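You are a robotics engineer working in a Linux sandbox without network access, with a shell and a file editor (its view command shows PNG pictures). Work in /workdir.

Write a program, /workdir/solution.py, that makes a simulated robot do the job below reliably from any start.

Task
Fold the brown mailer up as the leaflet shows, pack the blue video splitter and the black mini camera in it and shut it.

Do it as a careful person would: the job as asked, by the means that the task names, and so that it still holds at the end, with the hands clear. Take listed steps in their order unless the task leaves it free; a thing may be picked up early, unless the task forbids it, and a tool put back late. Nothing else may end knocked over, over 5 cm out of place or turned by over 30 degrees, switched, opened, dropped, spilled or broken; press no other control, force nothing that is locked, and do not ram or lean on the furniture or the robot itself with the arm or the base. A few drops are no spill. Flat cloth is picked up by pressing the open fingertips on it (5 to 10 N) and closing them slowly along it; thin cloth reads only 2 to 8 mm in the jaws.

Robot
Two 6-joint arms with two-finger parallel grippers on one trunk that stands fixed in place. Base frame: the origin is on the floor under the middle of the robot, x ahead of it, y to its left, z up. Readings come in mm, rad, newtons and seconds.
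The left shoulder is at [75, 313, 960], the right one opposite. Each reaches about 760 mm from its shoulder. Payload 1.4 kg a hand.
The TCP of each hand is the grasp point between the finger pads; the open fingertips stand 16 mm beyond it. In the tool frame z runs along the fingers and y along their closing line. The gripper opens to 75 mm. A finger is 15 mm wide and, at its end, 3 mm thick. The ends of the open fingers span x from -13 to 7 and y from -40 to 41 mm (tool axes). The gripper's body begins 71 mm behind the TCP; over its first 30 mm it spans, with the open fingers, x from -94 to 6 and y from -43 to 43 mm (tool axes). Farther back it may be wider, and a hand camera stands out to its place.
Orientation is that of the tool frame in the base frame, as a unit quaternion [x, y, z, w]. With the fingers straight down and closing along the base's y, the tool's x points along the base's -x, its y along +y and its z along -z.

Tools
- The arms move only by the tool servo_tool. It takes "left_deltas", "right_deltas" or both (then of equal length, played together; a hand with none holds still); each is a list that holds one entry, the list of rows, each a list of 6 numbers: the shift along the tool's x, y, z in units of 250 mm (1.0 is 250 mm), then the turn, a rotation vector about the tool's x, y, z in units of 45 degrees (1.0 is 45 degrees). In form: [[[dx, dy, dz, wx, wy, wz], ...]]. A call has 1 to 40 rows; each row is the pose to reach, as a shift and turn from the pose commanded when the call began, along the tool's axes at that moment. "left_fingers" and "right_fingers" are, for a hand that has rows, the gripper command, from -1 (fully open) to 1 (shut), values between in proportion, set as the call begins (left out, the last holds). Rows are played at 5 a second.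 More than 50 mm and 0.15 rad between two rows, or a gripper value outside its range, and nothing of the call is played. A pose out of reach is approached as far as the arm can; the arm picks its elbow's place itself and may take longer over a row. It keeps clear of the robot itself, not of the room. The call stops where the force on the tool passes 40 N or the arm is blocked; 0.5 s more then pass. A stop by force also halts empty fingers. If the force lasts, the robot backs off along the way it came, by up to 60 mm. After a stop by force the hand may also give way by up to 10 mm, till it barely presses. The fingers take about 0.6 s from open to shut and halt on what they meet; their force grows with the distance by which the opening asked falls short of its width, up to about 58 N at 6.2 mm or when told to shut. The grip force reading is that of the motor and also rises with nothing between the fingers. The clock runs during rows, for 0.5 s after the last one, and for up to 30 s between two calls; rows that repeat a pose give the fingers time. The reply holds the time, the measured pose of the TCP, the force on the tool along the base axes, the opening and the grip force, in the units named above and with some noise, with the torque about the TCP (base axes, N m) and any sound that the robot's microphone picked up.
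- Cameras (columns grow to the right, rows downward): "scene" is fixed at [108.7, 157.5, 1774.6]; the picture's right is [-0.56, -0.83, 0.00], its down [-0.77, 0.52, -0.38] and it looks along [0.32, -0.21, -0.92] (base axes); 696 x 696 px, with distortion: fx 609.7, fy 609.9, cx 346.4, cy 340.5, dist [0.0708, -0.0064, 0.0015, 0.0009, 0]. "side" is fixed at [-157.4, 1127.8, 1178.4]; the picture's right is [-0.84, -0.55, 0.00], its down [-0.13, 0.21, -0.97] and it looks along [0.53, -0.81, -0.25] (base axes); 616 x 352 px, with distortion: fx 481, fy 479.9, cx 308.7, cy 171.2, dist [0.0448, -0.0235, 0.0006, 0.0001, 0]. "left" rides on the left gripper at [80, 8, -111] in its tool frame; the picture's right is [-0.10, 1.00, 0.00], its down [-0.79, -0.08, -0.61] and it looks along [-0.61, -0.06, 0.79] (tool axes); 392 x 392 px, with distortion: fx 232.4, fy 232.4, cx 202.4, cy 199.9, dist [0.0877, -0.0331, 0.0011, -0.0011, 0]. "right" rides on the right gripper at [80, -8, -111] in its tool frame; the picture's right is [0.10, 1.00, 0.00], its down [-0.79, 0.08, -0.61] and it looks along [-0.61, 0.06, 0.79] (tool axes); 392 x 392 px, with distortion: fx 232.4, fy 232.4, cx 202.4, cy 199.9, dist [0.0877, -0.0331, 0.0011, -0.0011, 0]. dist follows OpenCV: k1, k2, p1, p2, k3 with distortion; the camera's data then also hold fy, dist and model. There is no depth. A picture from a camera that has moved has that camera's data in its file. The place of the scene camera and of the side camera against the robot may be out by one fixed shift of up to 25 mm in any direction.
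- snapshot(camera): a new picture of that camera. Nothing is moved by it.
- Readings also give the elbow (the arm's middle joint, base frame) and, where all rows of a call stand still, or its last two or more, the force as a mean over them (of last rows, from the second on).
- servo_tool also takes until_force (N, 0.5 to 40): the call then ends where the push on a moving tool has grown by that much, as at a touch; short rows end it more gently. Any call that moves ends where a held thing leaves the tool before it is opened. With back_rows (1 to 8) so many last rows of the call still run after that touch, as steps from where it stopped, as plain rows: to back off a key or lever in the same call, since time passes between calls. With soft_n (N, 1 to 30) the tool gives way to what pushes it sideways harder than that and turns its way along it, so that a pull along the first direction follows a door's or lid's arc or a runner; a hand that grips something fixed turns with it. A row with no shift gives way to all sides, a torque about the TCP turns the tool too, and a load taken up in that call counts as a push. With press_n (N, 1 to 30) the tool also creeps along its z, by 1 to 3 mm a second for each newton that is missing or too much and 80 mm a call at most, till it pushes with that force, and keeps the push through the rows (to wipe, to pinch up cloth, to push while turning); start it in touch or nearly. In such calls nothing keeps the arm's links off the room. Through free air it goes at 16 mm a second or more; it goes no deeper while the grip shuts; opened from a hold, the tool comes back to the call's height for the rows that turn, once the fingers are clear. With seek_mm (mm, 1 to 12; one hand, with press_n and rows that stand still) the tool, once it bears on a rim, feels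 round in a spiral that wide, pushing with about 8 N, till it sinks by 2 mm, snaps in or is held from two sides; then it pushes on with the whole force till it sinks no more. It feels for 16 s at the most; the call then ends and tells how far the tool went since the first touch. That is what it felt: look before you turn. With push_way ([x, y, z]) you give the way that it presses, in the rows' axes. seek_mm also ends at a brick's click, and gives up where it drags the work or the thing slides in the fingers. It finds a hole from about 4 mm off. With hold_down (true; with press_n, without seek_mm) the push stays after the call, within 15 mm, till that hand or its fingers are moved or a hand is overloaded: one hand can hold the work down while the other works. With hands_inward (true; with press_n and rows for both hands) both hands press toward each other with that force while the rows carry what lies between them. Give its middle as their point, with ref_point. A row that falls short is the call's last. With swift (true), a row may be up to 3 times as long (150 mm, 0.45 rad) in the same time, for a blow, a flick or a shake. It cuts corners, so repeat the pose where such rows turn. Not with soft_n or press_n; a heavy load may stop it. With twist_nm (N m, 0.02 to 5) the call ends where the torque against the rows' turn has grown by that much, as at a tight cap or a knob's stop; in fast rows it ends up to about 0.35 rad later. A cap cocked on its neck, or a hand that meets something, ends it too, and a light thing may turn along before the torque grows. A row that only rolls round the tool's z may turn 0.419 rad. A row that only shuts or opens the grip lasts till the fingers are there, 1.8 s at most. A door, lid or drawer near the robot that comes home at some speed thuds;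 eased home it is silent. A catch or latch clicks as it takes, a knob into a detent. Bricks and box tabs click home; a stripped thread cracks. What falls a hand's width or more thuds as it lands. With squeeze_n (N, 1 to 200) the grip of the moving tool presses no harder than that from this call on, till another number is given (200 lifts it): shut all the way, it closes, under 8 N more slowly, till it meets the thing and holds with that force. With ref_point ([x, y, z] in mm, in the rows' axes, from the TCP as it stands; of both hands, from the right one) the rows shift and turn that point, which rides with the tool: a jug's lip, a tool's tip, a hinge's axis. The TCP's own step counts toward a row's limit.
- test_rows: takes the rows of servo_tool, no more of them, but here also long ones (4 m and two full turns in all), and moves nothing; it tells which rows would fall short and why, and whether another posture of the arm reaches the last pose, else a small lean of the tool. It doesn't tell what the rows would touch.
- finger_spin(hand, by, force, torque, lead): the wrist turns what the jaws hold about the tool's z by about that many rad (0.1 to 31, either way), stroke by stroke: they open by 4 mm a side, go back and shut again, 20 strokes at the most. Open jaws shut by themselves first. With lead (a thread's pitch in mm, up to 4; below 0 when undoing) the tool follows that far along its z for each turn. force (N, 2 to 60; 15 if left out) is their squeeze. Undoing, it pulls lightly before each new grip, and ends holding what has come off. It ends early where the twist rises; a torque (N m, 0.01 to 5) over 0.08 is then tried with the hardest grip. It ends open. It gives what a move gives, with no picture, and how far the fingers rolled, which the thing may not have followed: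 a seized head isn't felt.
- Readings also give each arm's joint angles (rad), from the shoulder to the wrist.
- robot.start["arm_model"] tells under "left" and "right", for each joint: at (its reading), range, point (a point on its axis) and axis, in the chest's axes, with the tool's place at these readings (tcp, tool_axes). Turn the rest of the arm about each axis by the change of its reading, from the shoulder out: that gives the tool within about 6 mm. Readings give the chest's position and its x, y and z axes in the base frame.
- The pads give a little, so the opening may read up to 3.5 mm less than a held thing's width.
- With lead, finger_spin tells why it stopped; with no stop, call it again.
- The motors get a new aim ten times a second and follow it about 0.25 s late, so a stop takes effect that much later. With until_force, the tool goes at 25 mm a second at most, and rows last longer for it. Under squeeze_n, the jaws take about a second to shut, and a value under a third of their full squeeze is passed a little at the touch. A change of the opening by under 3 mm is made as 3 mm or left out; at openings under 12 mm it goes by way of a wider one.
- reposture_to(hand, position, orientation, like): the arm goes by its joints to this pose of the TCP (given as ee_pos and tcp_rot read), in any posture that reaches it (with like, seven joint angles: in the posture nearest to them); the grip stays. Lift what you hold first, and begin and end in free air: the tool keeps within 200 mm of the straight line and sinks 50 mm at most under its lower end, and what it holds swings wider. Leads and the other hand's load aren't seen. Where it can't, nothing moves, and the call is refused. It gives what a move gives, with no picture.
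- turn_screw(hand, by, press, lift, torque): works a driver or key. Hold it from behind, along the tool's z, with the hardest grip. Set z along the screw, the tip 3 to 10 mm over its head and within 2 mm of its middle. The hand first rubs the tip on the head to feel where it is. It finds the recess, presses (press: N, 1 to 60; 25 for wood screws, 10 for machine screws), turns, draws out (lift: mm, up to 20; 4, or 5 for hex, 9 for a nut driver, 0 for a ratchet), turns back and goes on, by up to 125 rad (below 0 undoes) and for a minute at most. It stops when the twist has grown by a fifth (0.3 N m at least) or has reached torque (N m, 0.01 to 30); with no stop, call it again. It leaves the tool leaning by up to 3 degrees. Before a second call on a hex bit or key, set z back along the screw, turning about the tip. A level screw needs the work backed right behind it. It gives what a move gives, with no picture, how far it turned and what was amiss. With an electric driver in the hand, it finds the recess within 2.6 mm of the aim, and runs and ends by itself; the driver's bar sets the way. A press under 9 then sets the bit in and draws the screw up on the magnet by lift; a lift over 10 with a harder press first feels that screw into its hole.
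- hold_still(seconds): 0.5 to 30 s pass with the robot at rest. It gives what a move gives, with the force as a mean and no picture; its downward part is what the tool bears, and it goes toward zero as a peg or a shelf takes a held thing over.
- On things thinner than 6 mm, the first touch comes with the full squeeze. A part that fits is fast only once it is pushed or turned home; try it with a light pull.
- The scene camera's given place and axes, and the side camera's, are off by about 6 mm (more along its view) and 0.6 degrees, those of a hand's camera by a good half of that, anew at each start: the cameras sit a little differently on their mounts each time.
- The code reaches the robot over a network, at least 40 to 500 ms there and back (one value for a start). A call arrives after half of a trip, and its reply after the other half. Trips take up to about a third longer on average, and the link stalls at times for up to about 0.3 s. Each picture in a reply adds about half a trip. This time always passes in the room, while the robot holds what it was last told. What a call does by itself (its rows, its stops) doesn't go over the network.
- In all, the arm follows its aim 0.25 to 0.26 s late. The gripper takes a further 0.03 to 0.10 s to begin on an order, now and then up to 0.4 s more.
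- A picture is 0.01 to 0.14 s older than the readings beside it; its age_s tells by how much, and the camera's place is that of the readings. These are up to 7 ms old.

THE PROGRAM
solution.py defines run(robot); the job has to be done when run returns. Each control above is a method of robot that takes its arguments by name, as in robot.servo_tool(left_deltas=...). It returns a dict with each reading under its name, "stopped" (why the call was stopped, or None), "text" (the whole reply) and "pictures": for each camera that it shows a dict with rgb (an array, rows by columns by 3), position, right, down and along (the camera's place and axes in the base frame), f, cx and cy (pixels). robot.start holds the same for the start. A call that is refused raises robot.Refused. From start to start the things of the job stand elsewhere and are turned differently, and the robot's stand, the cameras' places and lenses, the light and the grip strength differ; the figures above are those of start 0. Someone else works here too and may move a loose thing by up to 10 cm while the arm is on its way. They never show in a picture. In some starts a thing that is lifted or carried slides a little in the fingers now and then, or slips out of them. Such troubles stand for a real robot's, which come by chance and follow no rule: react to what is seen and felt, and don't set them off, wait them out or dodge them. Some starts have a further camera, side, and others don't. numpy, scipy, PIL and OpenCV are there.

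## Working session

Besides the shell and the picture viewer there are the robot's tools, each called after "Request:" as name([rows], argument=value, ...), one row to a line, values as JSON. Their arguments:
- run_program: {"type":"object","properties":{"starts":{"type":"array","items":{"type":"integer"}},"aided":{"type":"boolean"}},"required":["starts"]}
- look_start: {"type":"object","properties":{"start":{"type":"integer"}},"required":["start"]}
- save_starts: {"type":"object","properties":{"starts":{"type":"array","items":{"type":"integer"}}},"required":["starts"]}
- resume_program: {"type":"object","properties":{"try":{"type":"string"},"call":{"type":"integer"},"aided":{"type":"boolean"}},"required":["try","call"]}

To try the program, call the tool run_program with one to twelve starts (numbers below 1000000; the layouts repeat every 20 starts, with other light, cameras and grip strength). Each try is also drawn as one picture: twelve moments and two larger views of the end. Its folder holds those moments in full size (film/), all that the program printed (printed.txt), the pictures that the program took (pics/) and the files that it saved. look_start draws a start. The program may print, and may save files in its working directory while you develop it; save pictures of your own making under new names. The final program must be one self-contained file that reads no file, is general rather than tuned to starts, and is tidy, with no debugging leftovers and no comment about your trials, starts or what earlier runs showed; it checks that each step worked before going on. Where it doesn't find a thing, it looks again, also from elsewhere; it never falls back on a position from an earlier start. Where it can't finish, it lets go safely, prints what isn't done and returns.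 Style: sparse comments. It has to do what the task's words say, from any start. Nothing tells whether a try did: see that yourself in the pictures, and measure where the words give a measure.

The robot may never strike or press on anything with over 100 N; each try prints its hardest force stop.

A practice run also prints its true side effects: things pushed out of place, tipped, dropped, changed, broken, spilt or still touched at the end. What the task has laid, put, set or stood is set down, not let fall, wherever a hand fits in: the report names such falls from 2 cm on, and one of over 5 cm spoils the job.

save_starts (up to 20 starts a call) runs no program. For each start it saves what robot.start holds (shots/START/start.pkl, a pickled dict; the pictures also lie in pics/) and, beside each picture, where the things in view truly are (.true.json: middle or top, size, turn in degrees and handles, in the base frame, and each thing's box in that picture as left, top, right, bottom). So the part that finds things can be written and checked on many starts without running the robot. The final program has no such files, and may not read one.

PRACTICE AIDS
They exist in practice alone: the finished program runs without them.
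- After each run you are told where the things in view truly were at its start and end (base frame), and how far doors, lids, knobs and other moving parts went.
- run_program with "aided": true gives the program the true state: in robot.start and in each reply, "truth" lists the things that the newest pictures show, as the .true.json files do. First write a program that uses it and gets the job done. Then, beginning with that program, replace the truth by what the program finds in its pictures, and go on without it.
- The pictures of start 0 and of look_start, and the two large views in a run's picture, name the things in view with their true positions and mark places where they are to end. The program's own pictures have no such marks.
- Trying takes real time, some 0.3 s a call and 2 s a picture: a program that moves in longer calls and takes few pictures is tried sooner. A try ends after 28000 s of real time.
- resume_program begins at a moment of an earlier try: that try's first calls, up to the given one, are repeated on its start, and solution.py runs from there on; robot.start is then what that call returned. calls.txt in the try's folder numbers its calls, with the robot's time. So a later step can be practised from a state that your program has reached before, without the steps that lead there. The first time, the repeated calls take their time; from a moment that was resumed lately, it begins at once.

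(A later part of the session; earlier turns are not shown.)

```bash
cd /workdir/dev && cat dbg.py m8.py mk.sh build.sh
```

```text
import os,time,pickle,sys
np.set_printoptions(precision=0, suppress=True, linewidth=200)
def log(*a):
    with open('log.txt','a') as f: print(*a,file=f)
def startno():
    import re
    return int(re.search(r'start(\d+)',os.getcwd()).group(1))
def variant(): return startno()//20
REC=[]; T0=time.time(); JOB=[]; CALLS=[0]
def things(r):
    t=r.get('truth',[]); return t['things'] if isinstance(t,dict) else t
def angles(r):
    return ' '.join(sorted(f"{''.join(w[0] for w in t['name'].split()[2:])}={t['now']:.0f}" for t in things(r) if 'mailer' in t['name'] and 'now' in t and (abs(t['now'])>2.5 or t['name'].endswith(' lid'))))+' '+' '.join(f"@{t['centre'][0]:.0f},{t['centre'][1]:.0f},{t['yaw']:.0f}"+(f" tilt {t['tilt']}" if t.get('tilt') else '') for t in things(r) if t['name']=='brown mailer')
def v3(a): return ','.join('%.0f'%x for x in a)
class Spy:
    def __init__(s,r): s.r=r; s.start=r.start; s.Refused=r.Refused
    def __getattr__(s,n):
        f=getattr(s.r,n)
        def g(**k):
            r=f(**k); CALLS[0]+=1
            REC.append(dict(n=CALLS[0],call=n,args={a:b for a,b in k.items() if 'deltas' not in a},r={a:b for a,b in r.items() if a!='pictures'},wall=time.time()-T0,
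                 frame=JOB[0].belief.frame() if JOB else None,belief=(JOB[0].belief.x.copy(),JOB[0].belief.P.copy(),dict(JOB[0].belief.mount)) if JOB and n=='snapshot' else None))
            if r.get('text'):
                extra=[l for l in r['text'].split('\n') if l and not l.startswith(('left_','right_','chest','time_s','left joints','right joints','stops so far','picture'))]
                if extra and n!='snapshot': log('   TEXT',[e[:150] for e in extra])
            return r
        return g
def where():
    f=sys._getframe(2)
    while f.f_code.co_name in('go','move','_m','wait','_w','<lambda>','<dictcomp>','pinch'): f=f.f_back
    return f.f_code.co_name[:10]+':'+str(f.f_lineno-f.f_code.co_firstlineno)
def line(b,hands):
    J=JOB[0]; o=[]
    for h in hands:
        A=b.arm[h]; T=J.belief.frame()[1]; o.append(f"{h[0].upper()} {v3(J.tip(h))} e{v3(T.T@(A.tip-A.aim[0]))} F{v3(T.T@A.force)} w{A.width:.0f}/{b.reply[h+'_grasp_force']:.0f}")
    return f"#{CALLS[0]} {b.reply['time_s']:.0f}s "+' | '.join(o)+' '+angles(b.reply)
_move=Body.move
def _m(self,ways,jaws=None,*a,**k):
    try: _move(self,ways,jaws,*a,**k)
    finally: log(where(),line(self,[h for h in HANDS if h in ways or h in (jaws or {})]))
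Body.move=_m
_wait=Body.wait
def _w(self,s):
    _wait(self,s); log('wait',line(self,[]))
Body.wait=_w
def mark(job,name):
    st=dict(calls=CALLS[0],job={k:v for k,v in job.__dict__.items() if k not in('body','arm','last','belief','staged')},belief=dict(job.belief.__dict__),arms={h:dict(a.__dict__) for h,a in job.arm.items()})
    pickle.dump(st,open(f'state_{name}.pkl','wb')); pickle.dump(REC,open('log.pkl','wb'))
    log('==',name,'call',CALLS[0],'wall %.0f'%(time.time()-T0))
def restore(job,path):
    st=pickle.load(open(path,'rb')); CALLS[0]=st['calls']; job.__dict__.update(st['job']); job.belief.__dict__.update(st['belief'])
    for h,a in st['arms'].items(): job.arm[h].__dict__.update(a)
def short(n): return ''.join(w[0] for w in n.split())
TRUE={'front wall':'front','back wall':'back','tuck flap':'flap','lid':'lid'}
for _h in HANDS: TRUE.update({_h+' front ear':_h+' front ear',_h+' back ear':_h+' back ear',_h+' lid wing':_h+' wing',_h+' outer wall':_h+' outer',_h+' wall top':_h+' top',_h+' inner wall':_h+' inner'})
def true_folds(r): return {TRUE[t['name'][13:]]:t['now'] for t in things(r) if t['name'][13:] in TRUE and 'mailer' in t['name'] and 'now' in t}
KNOWN={}
def ang(j,key): return true_folds(j.body.reply).get(key,float('nan'))
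CHEAT=[False]
_see=Worker.see
def _s(self,name,*a,**k):
    if 'dry' in os.getcwd(): return True
    if CHEAT[0]: self.belief.expect(true_folds(self.body.reply),1.5)
    x0=self.belief.x.copy(); ok=_see(self,name,*a,**k); view,name,q,fit=self.last; x=self.belief.x
    log('  see',name,'OK' if ok else 'BAD',len(fit[2]),len(fit[3]),'pose %.1f,%.1f,%.1f'%tuple(x[:3]),'moved %.1f,%.1f,%.1f'%tuple((x-x0)[:3]),' '.join('%s=%.0f'%(short(n),f) for n,f in zip(NAMES,x[FOLDS]) if abs(f)>2.5))
    im=np.clip(view.rgb,0,255).astype(np.uint8); e=view.edges(fit[0][FOLDS],*self.belief.relative(view,name,q,fit[0])); F=set(fit[2]); O=set(fit[3])
    for i,p in zip(e.number,e.pixels): cv2.circle(im,tuple(np.round(p).astype(int)),1,(0,255,0) if i in F else (255,0,0) if i in O else (0,0,255),-1)
    cv2.imwrite(f'fit{CALLS[0]:03d}_{name}.png',im[...,::-1])
    return ok
Worker.see=_s
_meas=Worker.measure
def _me(self,name,panel,*a):
    if 'dry' in os.getcwd(): self.lead=9; return self.belief.fold(panel)
    c=CHEAT[0]; CHEAT[0]=False; r=_meas(self,name,panel,*a); CHEAT[0]=c; t=ang(self,panel)
    log('  MEASURE',name,panel,'%.0f true %.0f lead %.1f'%(r,t,self.lead))
    if c and t==t: self.belief.expect({panel:t},1.5); return t
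    return r
Worker.measure=_me
_bo=Worker.back_off
def _b(self,*h): log('  UPSET',h); _bo(self,*h)
Worker.back_off=_b
CHEAT[0]=False
SHY={0:578,1:478,2:578,3:528,4:528,5:528,6:478,7:528,8:528,9:428,10:578,11:428,12:578,13:428,14:578,15:528,16:528,17:528,18:478,19:528}
DRY='dry' in os.getcwd()
_spot=Packer.spot; _find=find; SC=[]
def find(*a):
    SC[:]=list(_find(*a)); return list(SC)
def _sp(self,name,thing,boxed=False):
    x=None if DRY else _spot(self,name,thing,boxed)
    t=[t for t in things(self.body.robot.start if DRY else REC[-1]['r']) if t['name'].endswith(thing.name[4:])]
    if DRY:
        x=self.__dict__.setdefault('staged',{}).setdefault(thing.name,vec(*t[0]['centre'][:2],t[0]['yaw']))
        return None if boxed and abs(self.local(np.r_[x[:2],740])[0])>95 else x
    log('  SPOT',name,thing.name,'boxed'*boxed,None if x is None else v3(x),' '.join('%.2f'%s for s in sorted((c[0] for c in SC),reverse=True)[:4]),'true',[(v3(t['centre']),t['yaw'],t['tilt']) for t in t],'local',None if x is None else v3(self.local(np.r_[x[:2],740])))
    return x
Packer.spot=_sp
_cg=Packer.choose_grip
def _c(self,thing,place,*a):
    g=_cg(self,thing,place,*a); log('  GRIP room,az,pitch,roll,jaws',v3(g))
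    if DRY: print('   grip',thing.name,v3(place),'->',v3(g))
    return g
Packer.choose_grip=_c
if DRY:
    Worker.holds=lambda s,h:s.__dict__.get('has')==h
    _pk=Packer.pick
    def _p(s,thing,*a):
        s.has=thing.hand; s.thing=thing.name; return _pk(s,thing,*a)
    Packer.pick=_p
    _put=Packer.put
    def _pt(s,h,foot,O,c):
        R=s.belief.frame()[1]@O; s.staged[s.thing]=np.r_[s.world(foot,DOWN)[0][:2],np.degrees(np.arctan2(R[1,1],R[0,1]))+90]; r=_put(s,h,foot,O,c); s.has=None; return r
    Packer.put=_pt
    Worker.pinch=lambda s,h,least=1:s.go({},{h:0},rest=3)
    View.table_end=lambda *a:SHY[startno()%20]-800
    _mv=Body.move
    def _mm(s,w,j=None,**k):
        _mv(s,w,j,**k); s.clicks+=any(-26.5<a.aim[2][2]<-25.5 for a in s.arm.values())*2
        for h,a in s.arm.items():
            if JOB[0].__dict__.get('has')==h: a.width=42
    Body.move=_mm
STAGES='survey clearC clearS earR earL square front fears hold sides splitter camera wings flap tuckw shut'.split()
_steps=Job.steps
def _st(job):
    def wrap(name,f):
        def g():
            if name not in job.marked: job.marked.append(name); mark(job,name)
            else: log('  AGAIN',name)
            r=f()
            if name=='survey': log('  EDGE',job.edge,SHY[startno()%20]-786)
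            return r
        return g
    job.marked=[]; out=[(w,wrap(n,f),*r) for n,(w,f,*r) in zip(STAGES,_steps(job))]
    return out[STAGES.index(RESUME[1]) if RESUME and not DRY else 0:STAGES.index(UNTIL)+1]
Job.steps=_st
_lg=Job.let_go
def _l(job): log('FAILED'); mark(job,'fail'); _lg(job)
Job.let_go=_l
RESUME=None
UNTIL='shut'
Closer.bias=np.zeros(3)
def _pk2(s):
    if not DRY: s.body.look('left'); log('  felt %.0f'%s.felt_lid())
Closer.peek=_pk2
def run(robot):
    job=Job(Spy(robot)); JOB.append(job)
    if RESUME and not DRY: restore(job,f'/workdir/runs/{RESUME[0]}_start{startno()}/state_{RESUME[1]}.pkl')
    with suppress(OSError): exec(open('/workdir/dev/tweak.py').read(),globals())
    try: job.work()
    finally: mark(job,'end')
#!/bin/sh
# mk.sh [NNN stage]
cd /workdir/dev; sh build.sh p4_fold.py p5_pack.py p6_lid.py p7_job.py dbg.py m8.py
if [ -n "$1" ]; then sed -i "s/^RESUME=None/RESUME=('$1','$2')/" ../solution.py; grep "^== $2 " ../runs/$1_*/log.txt; fi
cd /workdir/dev; cat p0_head.py p1_arm.py p2_eye.py p3_base.py "$@" > ../solution.py
```

```bash
cd /workdir/dev && cat p4_fold.py
```

```text
# ---------------------------------------------------------------- folding

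class Folder(Worker):
    def pry(self, h, hinge, way, length, O, force, lift, upto):
        """Lands an open finger beside a flat panel, leans its pad on the edge and raises it by friction."""
        outer = 16 * O[:, 1] * np.sign(O[:, 1] @ way)
        pad = lambda p, f=NONE, *own: (p - outer, O, np.r_[f, np.cross(outer, f)], *own)
        hinge = hinge * (1, 1, 0)
        spot = hinge + way * (length + 6)
        self.go({h: [pad(spot + 35 * Z), pad(spot + 10 * Z, NONE, 15)]}, {h: 32}, rest=1)
        self.check(h)
        self.go({h: [pad(spot + 2 * Z, NONE, 5), pad(spot, -2 * Z, 5)]})
        hinge[2] = (self.tip(h) + outer)[2]
        for k in range(3):
            self.go({h: [pad(hinge + way * (length - 2), -(3 + k) * way - (2 - .5 * k) * Z, 3)]})
            reach = (self.tip(h) + outer - hinge) @ way
            if reach < length:
                break
        row = lambda a, share=1: pad(hinge + spoke(way, a) * (reach - 1), -force * spoke(way, a) + spoke(way, a + 90) * lift * share)
        start = np.degrees(15 / length)
        self.go({h: [pad(hinge + way * (reach - 1), -force * way - 2 * Z)] * 2 + [row(start * k, k) for k in (.25, .5, .75, 1)]})
        if np.linalg.norm(self.tip(h) + outer - hinge) > reach - 14:
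            self.go({h: [row(a) for a in np.linspace(start, upto, 7)[1:]]}, step=10, rest=1)
        end = self.tip(h) + outer
        self.go({h: [pad(end - 4 * Z + 6 * way), pad(end + 20 * way), pad(end + 22 * way + 16 * Z)]}, step=12)

    def lift(self, h, hinge, way, length, O, force, lift, angles, width):
        """Leans a pad on the edge of a panel that stands a little off the table, and raises it further."""
        outer = width / 2 * O[:, 1] * np.sign(O[:, 1] @ way)
        depth = min(length * spoke(way, angles[0])[2] - 3, 16)
        pad = lambda a, gap, f=NONE: (hinge + length * spoke(way, a) - depth * (Z + way * abs(O[2, 1])) + gap * way - outer,
                                      O, np.r_[f, np.cross(outer, f)])
        row = lambda a, share: pad(a, -1, -force * spoke(way, a) + spoke(way, a + 90) * lift * share)
        self.go({h: [(pad(angles[0], 14)[0] + 40 * Z, O), pad(angles[0], 14)]}, {h: width}, step=25)
        self.go({h: [pad(angles[0], 0), row(angles[0], 0)] + [row(a, 1) for a in np.linspace(*angles, 9)[1:]]}, step=10, rest=2)
        p = self.tip(h)
        self.go({h: [(p + 8 * way - 6 * Z, O), (p + 34 * way - 6 * Z, O), (p + 36 * way + 20 * Z, O)]}, step=15)

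    def arc(self, hinge, way, length, angles, O, push, overlap=13):
        """Carries a raised panel round its crease: by its edge while it rises, by its face from there on."""
        def row(a):
            p = length * spoke(way, a) - overlap * Z + 4 * way if a < 90 else (length - overlap) * spoke(way, a) + 4 * spoke(way, a - 90)
            along = max(a + 90, 150)
            return np.maximum(hinge + p, (-999, -999, 6)), O(a), push * spoke(way, along) / np.sin(np.radians(along - a))
        return [row(a) for a in angles]

    def back_ear(self, h):
        s, o, name = SIDE[h], OTHER[h], h + ' back ear'
        hinge, way = vec(105 * s, 82, CARD / 2), s * U
        front = self.lean(h, [(172 * s, 82, 90), (65 * s, 82, 90)], out=10, least=4)
        O = lambda a: stance(h, 0, front, np.interp(a, (90, 150), (15, 5)))
        hold = stance(o, 15, self.lean(o, [(-62 * s, 40, 100)], 15, 14), 14)
        pressing = self.pressing(-62 * s, 40, hold, 18)
        self.unpark(*HANDS)
        holding = np.linalg.norm(self.aim(o)[0] - pressing[-1][0]) < 12
        self.go({h: self.up(h) + [((150 * s, 82, 90), O(0))], o: pressing[-1:] if holding else self.up(o) * 3 + pressing}, {h: 0, o: 0})
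        if self.belief.fold(name) < 14:
            self.pry(h, hinge, way, 54, O(0), 4.5, 1.8, 60)
            self.belief.expect({name: 24}, 10)
        a = self.measure(h, name, 0, 100)
        if a >= 14:
            rows = self.arc(hinge, way, 54, np.linspace(a, 170, 10), O, 2)
            start = rows[0][0] + 16 * way
            self.go({h: [(start + 30 * Z, O(a)), (start, O(a))] + rows + [((65 * s, 82, 7), O(170), -4 * Z)]}, {h: 0}, step=20, rest=4)
            self.go({h: self.arc(hinge, way, 54, (150, 125, 100, 80), O, 0) + [((128 * s, 82, 85), O(0))]}, step=25)
            self.belief.expect({name: 92}, 6)
            return self.measure(h, name, 0, 120) > 76

    def ear_pose(self, h, wall, front):
        """The hand on a back ear, with the back wall at this angle."""
        O = stance(h, 0, front)
        return vec(105 * SIDE[h], 59, 1.5) + 52 * spoke(V, 46 + wall) + 10 * O[:, 2], O

    def ear_lean(self, h, wall, less=60):
        return self.lean(h, [self.ear_pose(h, wall, 0)[0] + Z * z for z in (0, 70)], least=int(max(wall - less, -12)))

    def find_back(self):
        """A back wall that was let go has sunk."""
        if self.belief.fold('back') > 48:
            self.belief.expect({'back': 38}, 10)
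            self.measure('left', 'back', 0, 70)

    def take_ear(self, h):
        lean = self.ear_lean(h, self.belief.fold('back'))
        off = lambda d: (self.ear_pose(h, self.belief.fold('back'), lean)[0] - d * stance(h, 0, lean)[:, 2], stance(h, 0, lean))

        def take():
            self.rise(h)
            self.go({h: self.up(h, 110) + [off(80), off(42)]}, {h: 45}, rest=1)
            self.check(h)
            self.go({h: [off(0)]}, step=20)
            self.pinch(h)
            return True
        self.insist('the back wall was not raised', take, h)
        return lean

    def leave_ear(self, h):
        p, O = self.aim(h)
        if self.arm[h].aim[2][2] < -4:
            self.go({h: [(p, O)]})
        self.go({h: [(p, O)]}, {h: 35}, rest=2)
        self.go({h: [(p - 40 * O[:, 2] + 10 * Z, O), (p - 50 * O[:, 2] + 35 * Z, rx(6) @ O)]})

    def raise_back(self, lean, goal, most):
        """Both hands turn the back wall upright by its ears, stroke by stroke, and carry the mailer to the goal."""
        wall, start = self.belief.fold('back'), self.belief.x[POSE].copy()
        pose = lambda h, more=0: self.ear_pose(h, wall + more, lean[h] + more)
        while wall < 89:
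            gain, ways = min(92 - wall, 58 - max(lean.values())), {h: [] for h in HANDS}
            for k in np.linspace(.125, 1, 8):
                self.belief.x[POSE] = start + (goal - start) * np.clip((k - .25) / .75, 0, 1)
                for h in HANDS:
                    ways[h].append(self.world(*pose(h, gain * min(1, k * 1.15)), -2.5 * Z))
            wall, start, lean = wall + gain, goal, {h: a + gain for h, a in lean.items()}
            self.belief.expect({'back': wall}, 4)
            self.body.move(ways, step=25, rest=2)
            for h in HANDS:
                if wall < 89 or lean[h] > most + 4:
                    self.go({h: [pose(h)]}, {h: 24}, rest=1)
                    lean[h] = self.ear_lean(h, wall, 60 if wall < 89 else wall - most)
                    self.go({h: [pose(h)]})
                    self.pinch(h)
        return lean

    def rock(self, way, edge, beyond, force, angle):
        """Both hands tilt the mailer over an edge of its base, so that the table bends the panel beyond that edge."""
        held, pivot = {h: self.aim(h) for h in HANDS}, edge * way

        def row(h, a, share):
            R, f = ex(np.cross(Z, way) * np.radians(a)), -force * share * Z
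            p = pivot + R @ (held[h][0] - pivot)
            return p - (1.2 * way + abs(way[0]) * V) * a, R @ held[h][1], np.r_[f, np.cross((beyond * way - (p - pivot) * np.abs(way)), f)]
        angles = np.linspace(0, angle, 8)
        self.go({h: [row(h, a, min(a / 12, 1)) for a in angles] for h in HANDS}, rest=6)
        self.go({h: [row(h, a, .5) for a in angles[-2::-1]] for h in HANDS})

    def station(self):
        """Where both hands reach all round the mailer."""
        return vec(400, max(np.interp(self.edge, (-372, -222), (-15, 100)), self.edge + 322), -90)

    def square_up(self):
        self.find_back()
        lean = self.raise_back({h: self.take_ear(h) for h in HANDS}, self.station(), 25)
        self.rock(-V, 59, 38, 3.5, 40)
        self.leave_ear('right')
        self.go({'left': [self.ear_pose('left', 92 - less, lean['left'] - less) for less in (12, 24, 34)]})
        self.belief.expect({'back': 58, 'front': 15}, 4)
        self.see('right', 12, 4) or self.see('scene', 60, 15)
        hold = stance('right', 90, 0, 25)
        self.go({'right': self.up('right', 120) + [((85, 10, 120), hold)] + self.pressing(52, 33, hold, 24)}, {'right': 31})
        self.leave_ear('left')
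        self.belief.expect({'back': 43}, 6)
        return self.measure('left', 'back', 0, 70) > 25

    def front_wall(self):
        h, hinge = 'left', vec(-62, -59, CARD / 2)
        low = stance(h, 90, 14, 5)
        aside = [((-120, -50, 110), stance(h, 60, 6, 15))] if self.aim(h)[0][1] > -40 else []
        self.go({h: self.up(h, 110) + aside + [((-62, -115, 80), low)]}, {h: 40}, rest=1)
        a = self.measure(h, 'front', 0, 90)
        if a < 24:
            self.lift(h, hinge, -V, 68, low, 4.5, 4, (a, 72), 40)
            self.belief.expect({'front': 30}, 10)
            a = self.measure(h, 'front', 0, 60)
        if a > 18:
            O = lambda a: stance(h, 90, np.interp(a, (25, 60, 90, 150), (10, 14, 14, 5)), np.interp(a, (20, 90), (10, 25)))
            rows = self.arc(hinge, -V, 68, np.linspace(a, 170, 12), O, 4.5)
            start = rows[0][0] - 14 * V
            self.go({h: [(start + 30 * Z, O(a)), (start, O(a))] + rows + [((-62, -4, 7), O(170), -8 * Z)]}, {h: 0}, step=20, rest=25)
            self.go({h: self.arc(hinge, -V, 68, (150, 125, 100, 80), O, 0) + [((-72, -85, 105), O(80))]}, step=25)
            self.belief.expect({'front': 92}, 6)
            return self.measure(h, 'front', 0, 120) > 76

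    def pinch_front(self, h):
        O = stance(h, 90, 0, 25)
        grip = lambda z: (vec(72 * SIDE[h], -59, 1.5) + 40 * spoke(-V, self.belief.fold('front')) + z * Z, O)
        self.go({h: self.up(h, 110) + [grip(68), grip(42)]}, {h: 50}, rest=1)
        self.check(h)
        self.go({h: [grip(0)]}, step=25)
        self.pinch(h)
        self.go({h: [(*grip(0), -10 * Z)]})
        return True

    def leave_front(self, h):
        p, O = self.aim(h)
        self.go({h: [(p, O)]})
        self.go({}, {h: 45}, rest=1)
        self.go({h: [(p + 70 * Z, O)]})

    def front_ear(self, h):
        s, name, O = SIDE[h], h + ' front ear', stance(h, 10, 8, 10)
        at = lambda out, back, z=44: ((s * (105 + out), -59 + back, z), O)
        self.rise(h)
        self.go({h: self.up(h, 115) + [at(38, -42, 115), at(38, -42, 80)]}, {h: 0})
        self.check(h)
        path = [at(38, -42), at(38, -15), at(30, 10), at(15, 27), at(0, 32), at(-20, 28), at(-34, 18)]
        self.go({h: path + [(*at(-39, 8), -3 * V)]}, step=20, rest=5)
        self.go({h: path[:3:-1] + [at(16, 32), at(22, 28, 110)]}, step=25)
        self.belief.expect({name: 92}, 6)
        return self.measure(h, name, 0, 120) > 76

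    def front_ears(self):
        for h in HANDS:
            self.insist('the front wall was not held', lambda: self.pinch_front(h), h)
            if h == 'right':
                self.leave_front('left')
            self.insist('a front ear is not folded', lambda: self.front_ear(OTHER[h]), OTHER[h])
        return True

    def hold_back_wall(self):
        self.find_back()
        lean = {'left': self.take_ear('left')}
        if self.arm['right'].width < 10:
            self.leave_front('right')
        lean['right'] = self.take_ear('right')
        self.raise_back(lean, self.station() + (10, 0, 0), 44)
        for h in HANDS:
            self.rock(SIDE[h] * U, 108.5, 30, 2, 38)
            self.belief.expect({h + ' outer': 14}, 4)
        self.go({'right': [(*self.aim('right'), -12 * Z)]})
        self.leave_ear('left')
        return True

    def side_wall(self, h):
        s = SIDE[h]
        way, foot = s * U, vec(108.5 * s, -12, CARD / 2)
        flat = stance(h, 0, 8, 12)
        self.go({h: self.up(h, 120) + [((200 * s, -22, 110), stance(h, 0, 25, 12)), ((215 * s, -22, 100), flat)]}, {h: 60}, rest=1)
        a = self.measure(h, h + ' outer', 0, 60)
        if a < 20:
            self.lift(h, foot, way, 141, flat, 2.2, 1.2, (a, 68), 60)
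            self.belief.expect({h + ' outer': 30}, 6)
            self.belief.expect({h + ' top': 2, h + ' inner': 2}, 4)
            a = self.measure(h, h + ' outer', 0, 60)
        if a < 15:
            return False
        O = lambda a: stance(h, 0, np.interp(a, (20, 50), (30, 47)), np.interp(a, (50, 92), (12, 6)))
        rows = self.arc(foot + 44 * V, way, 141, np.linspace(a, 92, 8), O, 1.2, 17)
        start = rows[0][0] + 14 * way
        self.go({h: [(start + 50 * Z - 20 * V, O(a)), (start + 25 * Z, O(a)), (start, O(a))] + rows}, {h: 0}, step=22)
        inner = lambda u, z, width, f=NONE: (vec((u + width / 2) * s, 34, z), stance(h, 0, 47), f)
        self.go({h: [inner(92, 110, 0, -2 * way), inner(84, 97, 0, -2 * way - Z)]}, step=12)
        self.go({h: [inner(81, 94, 60, -way - 1.5 * Z)]}, {h: 60}, step=12, rest=1)
        self.go({h: [inner(82, 75, 60, -way - 5 * Z), inner(74, 55, 60, -4.5 * Z), inner(70, 38, 60, -3 * Z)]}, step=12)
        self.go({h: [inner(80, 33, 42, -Z)]}, {h: 42}, step=12, rest=1)
        self.lock(h)
        self.go({h: [self.side_pose(h)]}, step=20)
        self.belief.expect({h + name: 90 for name in (' outer', ' top', ' inner', ' front ear', ' back ear')}, 2)
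        return True

    def lock(self, h):
        """Pinches the doubled wall lightly and pushes it down with the gripper's body until both tabs click."""
        at = lambda z, force=0: (vec(105 * SIDE[h], 34, z), stance(h, 0, 50), np.r_[-force * Z, 45 * force * U])
        home = self.body.clicks + 2
        for _ in range(5):
            with suppress(Upset):
                self.go({h: [at(32)]}, {h: 0}, step=8, rest=3)
                self.go({}, {h: 0}, rest=1, squeeze_n=6)
                for rows in ([at(26, 12), at(21, 19)], [at(19, 26)]):
                    self.go({h: rows}, step=3, rest=3)
            self.go({h: [(self.tip(h) + 4 * Z, at(0)[1])]})
            self.go({h: [at(33)]}, {h: 30}, squeeze_n=200, rest=1)
            if self.body.clicks >= home:
                return
        raise Failed(f'lock the {h} wall')

    def side_pose(self, h, up=0):
        return vec(105 * SIDE[h], -8 - .3 * up, 50 + up), stance(h, 0, 42)

    def side_walls(self):
        self.insist('the left wall is not locked', lambda: self.side_wall('left'), 'left', tries=3)
        self.pinch('left', 5)
        self.go({'left': [(*self.side_pose('left'), -10 * Z)]})
        self.leave_ear('right')
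        self.insist('the right wall is not locked', lambda: self.side_wall('right'), 'right', tries=3)
        self.go({'left': [self.side_pose('left')]})
        self.go({}, {'left': 30}, rest=1)
        self.go({h: [self.side_pose(h, 65)] for h in HANDS})
        self.belief.expect({'back': 90, 'front': 90}, 1)
        self.folded = True
        self.park(*HANDS)
        return True
```

```bash
cd /workdir/dev && cat p5_pack.py; cat ../runs/039_start219/log.txt | cut -c1-220
```

```text
# ---------------------------------------------------------------- packing

Thing = namedtuple('Thing', 'name hand size berth pitch spots')
SPLITTER = Thing('the video splitter', 'right', (83, 44, 20), 26, 35, ((228, 170), (245, 180), (260, 195), (250, 220)))
CAMERA = Thing('the mini camera', 'left', (40, 40, 16), -61, 20, ((-222, 125), (-228, 150), (-245, 130), (-245, 175)))
CUBE = np.array(np.meshgrid(*[(-.5, .5)] * 3)).reshape(3, -1).T


def blobs(view, seeds):
    """Each seed grown to where its colour is halfway to that of its surroundings: hull, colour, and its contrast."""
    square = lambda n: np.ones((n, n), np.uint8)
    seeds = cv2.morphologyEx(cv2.morphologyEx(seeds.astype(np.uint8), cv2.MORPH_CLOSE, square(3)), cv2.MORPH_OPEN, square(3))
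    count, label, stats, _ = cv2.connectedComponentsWithStats(seeds)
    for k in range(1, count):
        if 60 < stats[k, 4] < 20000:
            seed = (label == k).astype(np.uint8)
            near = cv2.dilate(seed, square(9))
            colour, around = np.median(view.rgb[seed > 0], 0), np.median(view.rgb[cv2.dilate(near, square(7)) > near], 0)
            share = (view.rgb - around) @ (colour - around) / (np.sum((colour - around) ** 2) + 1)
            shadow = view.warm > np.log((np.r_[colour[0], around[0]] + 8) / (np.r_[colour[2], around[2]] + 8)).max() + .12
            grown = cv2.morphologyEx(((share > .5) & ~shadow).astype(np.uint8) * near, cv2.MORPH_OPEN, square(3)) | seed
            contour = max(cv2.findContours(grown, cv2.RETR_EXTERNAL, cv2.CHAIN_APPROX_NONE)[0], key=cv2.contourArea)
            hull = cv2.convexHull(contour).astype(np.float32)
            if cv2.contourArea(contour) > .6 * cv2.contourArea(hull):
                yield hull + .6 * np.sign(hull - hull.mean(0)), colour, around.mean() / (colour.mean() + 1)


def find(view, eye, axes, thing, floor):
    """Fit, place and turn of each blob that could be the thing."""
    size, z = np.array(thing.size), floor + thing.size[2] / 2
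    top = view.rgb.max(2)
    if thing is SPLITTER:
        seeds = [view.warm < level for level in (-.55, -.3, -.05)]
    else:
        seeds = [(top < level * np.percentile(top, 85)) & (view.warm < .5) for level in (.25, .29, .34, .4, .48, .56)]
    outline = lambda x: cv2.convexHull(view.project(CUBE * size @ rz(x[2]).T + (x[0], x[1], z), eye, axes).astype(np.float32))
    for hull, colour, contrast in (blob for seed in seeds for blob in blobs(view, seed)):
        area, moments = cv2.contourArea(hull), cv2.moments(hull)
        x, y, _ = view.ground(vec(moments['m10'], moments['m01']) / moments['m00'], z, eye, axes)
        if not (265 < x < 780 and abs(y) < 520 and .45 < area / cv2.contourArea(outline((x, y, 0))) < 1.7):
            continue
        blue = colour[2] > 1.3 * colour[0] + 4
        if blue != (thing is SPLITTER) or not blue and contrast < 1.6:
            continue

        def misfit(pose):
            shape = outline(pose)
            both = min(cv2.intersectConvexConvex(shape, hull)[0], area, cv2.contourArea(shape))
            return 1 - both / (area + cv2.contourArea(shape) - both)
        guess = min((vec(x, y, a) for a in range(0, 180, 10)), key=misfit)
        fit = minimize(misfit, guess, method='Nelder-Mead',
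                       options={'initial_simplex': guess + np.eye(4, 3) * 4, 'xatol': .2, 'fatol': .002})
        yield 1 - fit.fun, fit.x


def grasp(azimuth, pitch=0, roll=0):
    """Hand orientation with its camera toward this azimuth, leaning that way by pitch and sideways by roll."""
    return rz(azimuth + 180) @ rx(roll) @ ry(-pitch) @ DOWN


HAND = vec((7, 40, -25, 3), (7, -40, -25, 3), (-42, 44, -45, 3), (-42, -44, -45, 3), (0, 44, -95, 8), (0, -44, -95, 8),
           (-88, 44, -95, 8), (-88, -44, -95, 8), (50, 0, -135, 12), (97, 0, -135, 22))
OPEN_BOX = vec(((-110, -61, 0), (110, 61, 72)), ((-158, 52, 70), (158, 68, 185)), ((-95, 52, 185), (95, 68, 247)))


def distance(points, boxes):
    return np.linalg.norm(np.maximum(0, np.maximum(boxes[:, :1] - points, points - boxes[:, 1:])), axis=2).min(0)


class Packer(Folder):
    folded = False

    def room(self, h, tip, R):
        """Least distance of the arm from the furniture and the mailer, or its shortfall in reach, in mm."""
        q, margin = ik(h, tip, R)
        (_, _, elbow, knuckle, wrist, _), axes = fk(h, q)[2:]
        points = np.r_[tip + HAND[:, :3] @ R.T, [wrist, wrist + 62 * SIGN[h] * axes[4]], np.linspace(knuckle, elbow, 6)]
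        solid = vec(((-300, -900, 0), (163, 900, 855)), ((325, -2000, 0), (900, self.edge - 12, 962)), ((0, -900, 0), (900, 900, 725)))
        gap = distance(points, solid)
        if self.folded:
            gap = np.minimum(gap, distance(self.local(points), OPEN_BOX))
        q = q - self.arm[h].offset
        joints = min(200 * np.r_[q - LOW, HIGH - q].min() - 10, 100 * (q[2] - .55) + 200 * min(margin, 0))
        return min((gap - np.r_[HAND[:, 3], 35, 38, [42] * 6]).min(), joints)

    def route(self, h, tip, R, jaws=None):
        """Takes a hand to this pose, straight or by way of a point beside the mailer."""
        self.unpark(h)
        start, s = self.arm[h].aim[:2], SIDE[h]

        def least(way):
            return min(self.room(h, *between(a, b, k)) for a, b in zip([start] + way, way) for k in np.linspace(.08, 1, 12))
        ways = [[(tip, R)]] + [[self.world((u * s, v, z), stance(h, yaw, 10))[:2], (tip, R)]
                               for z in (125, 270) for u, v in ((235, -10), (245, 60), (200, -30)) for yaw in (40, 0, 80)]
        enough = min(self.room(h, tip, R) - 3, 12)
        way = next((way for way in ways if least(way) > enough), None) or max(ways, key=least)
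        self.body.move({h: [(*pose, NONE) for pose in way]}, jaws and {h: jaws}, rest=1)
        self.arm[h].anchor()

    def park(self, *hands):
        for h in hands:
            if np.linalg.norm(self.arm[h].tip - PARK[h]) > 30:
                if self.aim(h)[0][2] < 95:
                    self.go({h: [(self.aim(h)[0] - 45 * self.aim(h)[1][:, 2] + 20 * Z, self.aim(h)[1])]})
                self.route(h, READY[h], DOWN, 75)
                self.body.move({h: [(PARK[h], DOWN, NONE)]}, rest=1)

    def spot(self, name, thing, boxed=False):
        """Where a new picture shows the thing, on the table or in the mailer; None if it does not."""
        view = View(self.body.look(name))
        q = self.arm[name].q if name in HANDS else None
        found = find(view, *self.belief.camera(view, name, q, self.belief.x), thing, TABLE + CARD * boxed)
        inside = lambda place: (np.abs(self.local(vec(*place[:2], TABLE))[:2]) < (95, 55)).all()
        found = [(fit, place) for fit, place in found if (fit > .6 and inside(place) if boxed else fit > .78)]
        return max(found, key=lambda f: f[0])[1] if found else None

    def locate(self, thing):
        h = thing.hand
        self.park(*HANDS)
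        place = self.spot('scene', thing)
        for u, v, z, front in ((220, 60, 270, 20), (215, -50, 220, 5), (230, -130, 200, 0), (120, -60, 270, 10)):
            if place is None:
                self.route(h, *self.world((u * SIDE[h], v, z), stance(h, 0, front))[:2], 75)
                place = self.spot(h, thing)
        if place is None:
            raise Failed('find ' + thing.name)
        return place

    def grip_pose(self, place, R, jaws):
        z = 1.5 + jaws / 2 * abs(R[2, 1]) + 7 * abs(R[2, 0])
        return vec(place[0], place[1], TABLE + z) + (7 * R[:, 2] + 3 * R[:, 0]) * (1, 1, 0)

    def choose_grip(self, thing, place, least=5):
        """The squarest, most upright grasp that has room: that room, azimuth, pitch, roll and jaw width."""
        h, best = thing.hand, (np.inf,)
        for skew, pitch, roll in product((0, 14, -14, 28, -28), range(least, 46, 5), (0, 6, -6, 12, -12, 18, -18)):
            cost, jaws = pitch + 2.5 * abs(roll) + 1.5 * abs(skew), 64 if roll and abs(skew) < 20 else 75
            if cost < best[0] and (thing is SPLITTER or not roll):
                for azimuth in place[2] + skew + np.arange(0, 360, 180 if thing is SPLITTER else 90):
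                    R = grasp(azimuth, pitch, roll)
                    room = min(self.room(h, self.grip_pose(place, R, jaws) - back * R[:, 2], R) for back in (0, 65))
                    best = min(best, (cost + 4 * max(16 - room, 0), room, azimuth, pitch, roll, jaws))
        return best[1:]

    def pick(self, thing, place, least=5):
        """Takes the thing from the table, and notes where it sits in the hand."""
        h, period = thing.hand, 180 if thing is SPLITTER else 90
        for _ in range(4):
            room, azimuth, pitch, roll, jaws = self.choose_grip(thing, place, least)
            if room < -12:
                raise Failed('reach ' + thing.name)
            R = grasp(azimuth, pitch, roll)
            self.route(h, self.grip_pose(place, R, jaws) - 65 * R[:, 2], R, jaws)
            seen = self.spot(h, thing)
            if seen is None:
                return False
            turn, place, off = (seen[2] - place[2] + period / 2) % period - period / 2, seen, np.linalg.norm((seen - place)[:2])
            if off < 25 and abs(turn) < 12:
                break
        R = grasp(azimuth + turn, pitch, roll)
        tip = self.grip_pose(place, R, jaws)
        self.body.move({h: [(tip - 35 * R[:, 2], R, NONE, 15), (tip - 6 * R[:, 2], R, NONE, 10), (tip, R, -Z, 4)]}, rest=2)
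        self.go({}, {h: 0}, rest=3)
        self.pitch, self.held = pitch, self.arm[h].R.T @ (vec(place[0], place[1], TABLE) - self.arm[h].tip) * (1, 0, 1)
        gripped = self.holds(h) and abs(self.arm[h].width - thing.size[1]) < 7
        if not gripped:
            self.go({}, {h: 75}, rest=2)
        self.body.move({h: [(tip + 8 * Z - 12 * R[:, 2], R, NONE, 10), (tip - 65 * R[:, 2], R, NONE)]}, step=25)
        return self.holds(h)

    def put(self, h, foot, O, clear):
        """Sets the held thing down with its foot at this place of the mailer's frame; False if it was lost on the way."""
        tip = foot - O @ self.held + 22 * abs(O[2, 1]) * Z
        above = lambda z: (tip + z * (Z - 1.3 * abs(O[2, 1]) * V), O)
        self.route(h, *self.world(*above(clear))[:2])
        if self.holds(h) and foot[2]:
            self.check(h)
            self.go({h: [above(clear - 8)]})
        if self.holds(h):
            self.go({h: [above(16), (*above(2), NONE, 6), (tip, O, -3 * Z)]}, step=16, rest=2)
        placed = self.holds(h)
        if placed:
            self.go({h: [above(3)]}, {h: self.arm[h].width + 11}, rest=3)
        self.go({h: [(*above(max(30, self.aim(h)[0][2] - tip[2])), NONE, 12), above(clear + 11)]}, step=25, rest=1)
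        return placed

    def set_aside(self, h, spot, turn):
        turn = self.belief.frame()[1].T @ rz(turn)
        return self.put(h, self.local(vec(*spot[:2], TABLE)), turn @ stance(h, 25) @ ry(-self.pitch), 45)

    def clear_way(self, thing):
        """Moves a thing to where the blank neither sweeps over it nor, once folded, hides it."""
        h, goal, long = thing.hand, self.station(), thing is SPLITTER
        low = np.abs(PLACE[:, 1]) < 128
        swept = np.concatenate([PLACE[low | (k == 0), :2] @ rz(a)[:2, :2].T + (x, y)
                                for k, (x, y, a) in enumerate(np.linspace(self.belief.x[POSE], goal + (10, 0, 0), 6))])
        free = lambda p: min(np.linalg.norm(swept - (p + rz(p[2]) @ (d * long, 0, 0))[:2], axis=1).min() for d in (-36, 0, 36))
        spots = [vec(goal[0] + v, goal[1] - u, 25 * SIDE[h]) for u, v in thing.spots]
        spot = next((p for p in spots if free(p) > 48), max(spots, key=free))
        if not self.holds(h):
            place = self.locate(thing)
            if free(spot) < 32 or free(place) > min(36, free(spot) - 10) and (long or np.linalg.norm((place - spot)[:2]) < 70):
                return True
            _, _, pitch, roll, _ = self.choose_grip(thing, spot)
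            if not self.pick(thing, place, min(pitch + abs(roll), 40)):
                return False
        self.set_aside(h, spot, goal[2])
        return False

    def pack(self, thing):
        h = thing.hand
        if not self.holds(h):
            self.park(*HANDS)
            if self.spot('scene', thing, True) is not None:
                return True
            if not self.pick(thing, self.locate(thing)):
                return False
        if self.pitch > thing.pitch:
            self.set_aside(h, self.world((215 * SIDE[h], 0, 0), DOWN)[0], self.belief.x[2])
            return False
        self.put(h, vec(thing.berth, 18, CARD), rx(22) @ stance(h, 90, 0, self.pitch), 104)
        done = self.spot(h, thing, True) is not None
        self.park(h)
        return done
== tuckw call 248 wall 0
tuck_wings:4 #249 439s L -122,59,215 e-0,1,-1 F-0,1,0 w68/0 bw=91 fw=89 l=-3 llw=51 lwt=78 rbe=90 rfe=90 riw=91 rlw=52 row=90 rwt=88 tf=52 @404,64,-85
tuck_wings:4 #250 442s R 123,58,215 e1,-1,-1 F2,-7,-3 w68/0 l=-3 liw=101 llw=51 low=90 lwt=78 rbe=90 rfe=90 riw=91 rlw=52 row=90 rwt=88 tf=52 @404,64,-85
tuck_wings:5 #251 444s L -122,57,166 e-1,-2,-0 F-0,1,1 w68/0 | R 123,58,159 e1,-1,-7 F-2,3,1 w68/0 l=-3 liw=101 llw=51 low=90 lwt=78 rbe=90 rfe=90 riw=91 rlw=52 row=90 rwt=88 tf=52 @404,64,-85
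tuck_wings:7 #252 446s L -88,57,164 e3,-1,1 F-2,-2,-1 w68/0 | R 88,60,163 e-3,1,0 F2,-5,-1 w68/1 l=-4 liw=101 llw=74 low=90 lwt=78 rbe=90 rfe=90 riw=91 rlw=74 row=90 rwt=88 tf=52 @404,64,-85
tuck_wings:7 #253 447s L -68,53,155 e7,-4,-3 F-1,0,1 w68/1 | R 69,56,158 e-6,-1,1 F2,-1,1 w68/0 bw=91 l=-2 liw=101 llw=105 low=90 lwt=78 rbe=90 riw=91 rlw=106 row=90 rwt=88 tf=52 @404,64,-85
tuck_wings:9 #254 449s L -68,20,139 e5,-7,-3 F-0,3,1 w68/1 | R 67,19,137 e-6,-9,-5 F1,4,1 w68/0 l=15 liw=101 llw=103 low=90 lwt=78 rbe=90 rfe=90 riw=91 rlw=104 row=90 rwt=88 tf=52 @401,64,-84
tuck_wings:9 #255 451s L -66,3,129 e6,-4,-0 F1,3,0 w68/1 | R 67,1,128 e-5,-6,-2 F1,3,1 w68/1 l=27 liw=101 llw=104 low=90 lwt=78 rbe=90 rfe=90 riw=91 rlw=104 row=90 rwt=88 tf=52 @397,63,-85 tilt 1
tuck_wings:9 #256 452s L -66,-13,112 e5,1,1 F-0,1,3 w68/1 | R 68,-16,112 e-4,-2,0 F0,2,-0 w68/1 l=44 liw=101 llw=104 low=90 lwt=78 rbe=90 rfe=90 riw=91 rlw=104 row=90 rwt=88 tf=52 @394,63,-85 tilt 1
tuck_wings:14 #257 457s L -97,-29,83 e-0,1,-0 F-0,1,3 w68/1 | R 99,-30,81 e2,1,-3 F0,-1,2 w68/1 l=61 liw=101 llw=88 low=90 lwt=78 rbe=90 rfe=90 riw=91 rlw=88 row=90 rwt=88 tf=52 @381,63,-84
tuck_wings:15 #258 459s L -130,-15,198 e1,-1,2 F-1,-0,-1 w68/0 | R 131,-17,196 e-0,-2,0 F2,-4,-3 w68/0 l=40 liw=101 llw=88 low=90 lwt=78 rbe=90 rfe=90 riw=91 rlw=88 row=90 rwt=88 tf=52 @380,63,-84
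  see scene OK 346 348 pose 376.2,54.7,-84.7 moved -26.0,-1.6,0.8 f=92 b=91 l=40 f=51 lfe=90 lbe=90 lw=87 lo=90 lt=84 li=94 rfe=93 rbe=91 rw=87 ro=90 rt=89 ri=92
  see left OK 103 137 pose 382.3,52.5,-84.5 moved 6.2,-2.2,0.2 f=92 b=92 l=40 f=51 lfe=90 lbe=89 lw=85 lo=94 lt=84 li=94 rfe=93 rbe=91 rw=87 ro=90 rt=89 ri=92
  see left OK 111 144 pose 383.2,53.0,-84.6 moved 0.8,0.5,-0.1 f=91 b=92 l=39 f=51 lfe=91 lbe=89 lw=86 lo=96 lt=84 li=94 rfe=93 rbe=91 rw=87 ro=90 rt=90 ri=92
  MEASURE left lid 39 true 40 lead 21.2
  see right OK 137 172 pose 381.9,55.8,-85.7 moved -1.2,2.8,-1.2 f=91 b=93 l=38 f=52 lfe=91 lbe=89 lw=86 lo=96 lt=84 li=94 rfe=93 rbe=87 rw=88 ro=96 rt=89 ri=92
  see right OK 136 169 pose 381.9,55.6,-85.7 moved -0.1,-0.2,0.0 f=91 b=93 l=38 f=52 lfe=91 lbe=89 lw=86 lo=96 lt=84 li=94 rfe=92 rbe=87 rw=89 ro=97 rt=89 ri=92
  MEASURE right lid 38 true 40 lead 19.8
== shut call 261 wall 42
tuck_flap:2 #262 463s L -90,-19,213 e0,1,-2 F-3,-3,-2 w75/0 | R 231,-42,146 e1,-2,-4 F-1,-0,0 w68/0 bw=91 fw=90 l=40 liw=101 llw=88 low=90 lwt=78 riw=91 rlw=88 row=90 rwt=88 tf=52 @380,63,-84
cage:6 #263 466s L -16,-26,186 e-1,-1,-1 F-1,-0,-1 w75/0 bw=91 fw=90 l=40 liw=101 llw=88 low=90 lwt=78 riw=91 rlw=88 row=90 rwt=88 tf=52 @380,63,-84
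  see left OK 167 183 pose 379.9,54.5,-85.4 moved -2.0,-1.1,0.3 f=91 b=93 l=38 f=52 lfe=90 lbe=89 lw=86 lo=96 lt=84 li=94 rfe=92 rbe=87 rw=89 ro=97 rt=89 ri=92
cage:6 #265 469s L -16,-7,115 e-1,5,-8 F-0,-2,2 w75/0 bw=91 fw=90 l=47 llw=88 low=90 lwt=78 riw=91 rlw=88 row=90 rwt=88 tf=86 @391,63,-85
  felt 36
cage:6 #267 470s L -14,-6,113 e1,6,-4 F1,3,3 w64/1 bw=91 fw=90 l=50 llw=88 low=90 lwt=78 riw=91 rlw=88 row=90 rwt=88 tf=94 @393,63,-85
cage:6 #268 471s L -13,-4,112 e2,4,-3 F-1,-0,2 w52/3 bw=91 fw=90 l=51 llw=88 low=90 lwt=78 riw=91 rlw=88 row=90 rwt=88 tf=107 @394,63,-85
  felt 41
   TEXT ['stopped in row 2 (left hand): the held thing left the tool; the commanded pose is now the measured one']
cage:6 #271 474s L -12,-10,109 e3,1,-2 F1,1,2 w45/3 bw=91 fw=90 l=56 llw=88 low=90 lwt=78 riw=91 rlw=88 row=90 rwt=88 tf=105 @396,62,-85
cage:6 #271 474s L -12,-10,109 e3,1,-2 F1,1,2 w45/3 bw=91 fw=90 l=56 llw=88 low=90 lwt=78 riw=91 rlw=88 row=90 rwt=88 tf=105 @396,62,-85
  felt 47
cage:6 #273 476s L -13,-18,104 e2,0,3 F-0,-0,3 w45/1 bw=91 fw=89 l=59 llw=88 low=90 lwt=78 riw=91 rlw=88 row=90 rwt=88 tf=105 @396,62,-85
cage:6 #274 477s L -13,-19,96 e2,2,3 F1,3,3 w45/2 bw=91 fw=89 l=63 llw=89 low=90 lwt=78 riw=91 rlw=89 row=90 rwt=88 tf=105 @396,62,-85
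cage:6 #275 478s L -13,-21,89 e2,2,2 F-0,2,5 w45/2 bw=91 fw=89 l=68 llw=89 low=90 lwt=78 riw=91 rlw=89 row=90 rwt=88 tf=104 @396,62,-85
  felt 63
cage:6 #277 480s L -15,-27,82 e-0,-0,-5 F0,-0,3 w45/1 bw=91 fw=89 l=75 lfe=90 liw=101 llw=89 low=90 lwt=78 riw=91 rlw=89 rwt=88 tf=101 @395,63,-85
cage:6 #278 481s L -17,-34,76 e-2,-1,-6 F-1,-1,3 w54/0 bw=91 fw=89 l=82 lfe=90 liw=101 llw=89 low=90 lwt=78 riw=91 rlw=89 rwt=88 tf=97 @393,64,-85
cage:6 #279 482s L -18,-36,70 e-3,2,-5 F-0,-2,5 w54/0 bw=91 fw=89 l=91 lfe=90 liw=101 llw=89 low=90 lwt=78 riw=91 rlw=89 rwt=88 tf=88 @393,64,-85
tuck_flap:25 #280 484s L -17,-41,145 e-2,0,1 F0,-0,-1 w54/0 bw=91 fw=89 l=91 lfe=90 liw=101 llw=89 low=90 lwt=78 riw=91 rlw=89 rwt=88 tf=88 @393,64,-85
  see left OK 106 107 pose 389.3,56.8,-85.2 moved 9.4,2.2,0.2 f=91 b=92 l=87 f=90 lfe=91 lbe=89 lw=89 lo=96 lt=84 li=94 rfe=92 rbe=87 rw=89 ro=97 rt=89 ri=92
  see left OK 102 104 pose 389.3,56.9,-85.2 moved -0.0,0.2,0.1 f=92 b=91 l=88 f=90 lfe=91 lbe=89 lw=89 lo=96 lt=84 li=94 rfe=92 rbe=87 rw=89 ro=97 rt=88 ri=92
  MEASURE left lid 88 true 91 lead 33.7
route:11 #282 488s L -150,-122,259 e4,5,-1 F-1,2,-0 w75/0 bw=91 fw=89 l=91 llw=89 low=90 lwt=78 riw=91 rlw=89 row=90 rwt=88 tf=88 @393,64,-85
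park:6 #283 490s L -428,-154,243 e-1,-1,-2 F2,-2,-0 w75/0 bw=91 fw=89 l=91 llw=89 low=90 lwt=78 riw=91 rlw=89 row=90 rwt=88 tf=88 @393,64,-85
route:11 #284 492s R 246,-162,262 e1,-1,2 F-1,1,1 w75/0 bw=91 fw=89 l=91 llw=89 low=90 lwt=78 riw=91 rlw=89 row=90 rwt=88 tf=88 @393,64,-85
park:6 #285 494s R 512,-232,245 e3,1,-0 F-2,-0,-2 w75/0 llw=89 low=90 lwt=78 @393,64,-85
  see scene OK 323 326 pose 391.2,55.7,-84.9 moved 1.9,-1.2,0.3 f=89 b=91 l=89 f=89 lfe=90 lbe=89 lw=89 lo=95 lt=84 li=94 rfe=92 rbe=87 rw=89 ro=96 rt=89 ri=92
  see scene OK 327 333 pose 391.7,55.8,-84.9 moved 0.5,0.1,-0.0 f=88 b=91 l=88 f=89 lfe=90 lbe=89 lw=89 lo=95 lt=84 li=94 rfe=92 rbe=87 rw=89 ro=95 rt=89 ri=92
  MEASURE scene lid 88 true nan lead 56.6
== end call 286 wall 98
```

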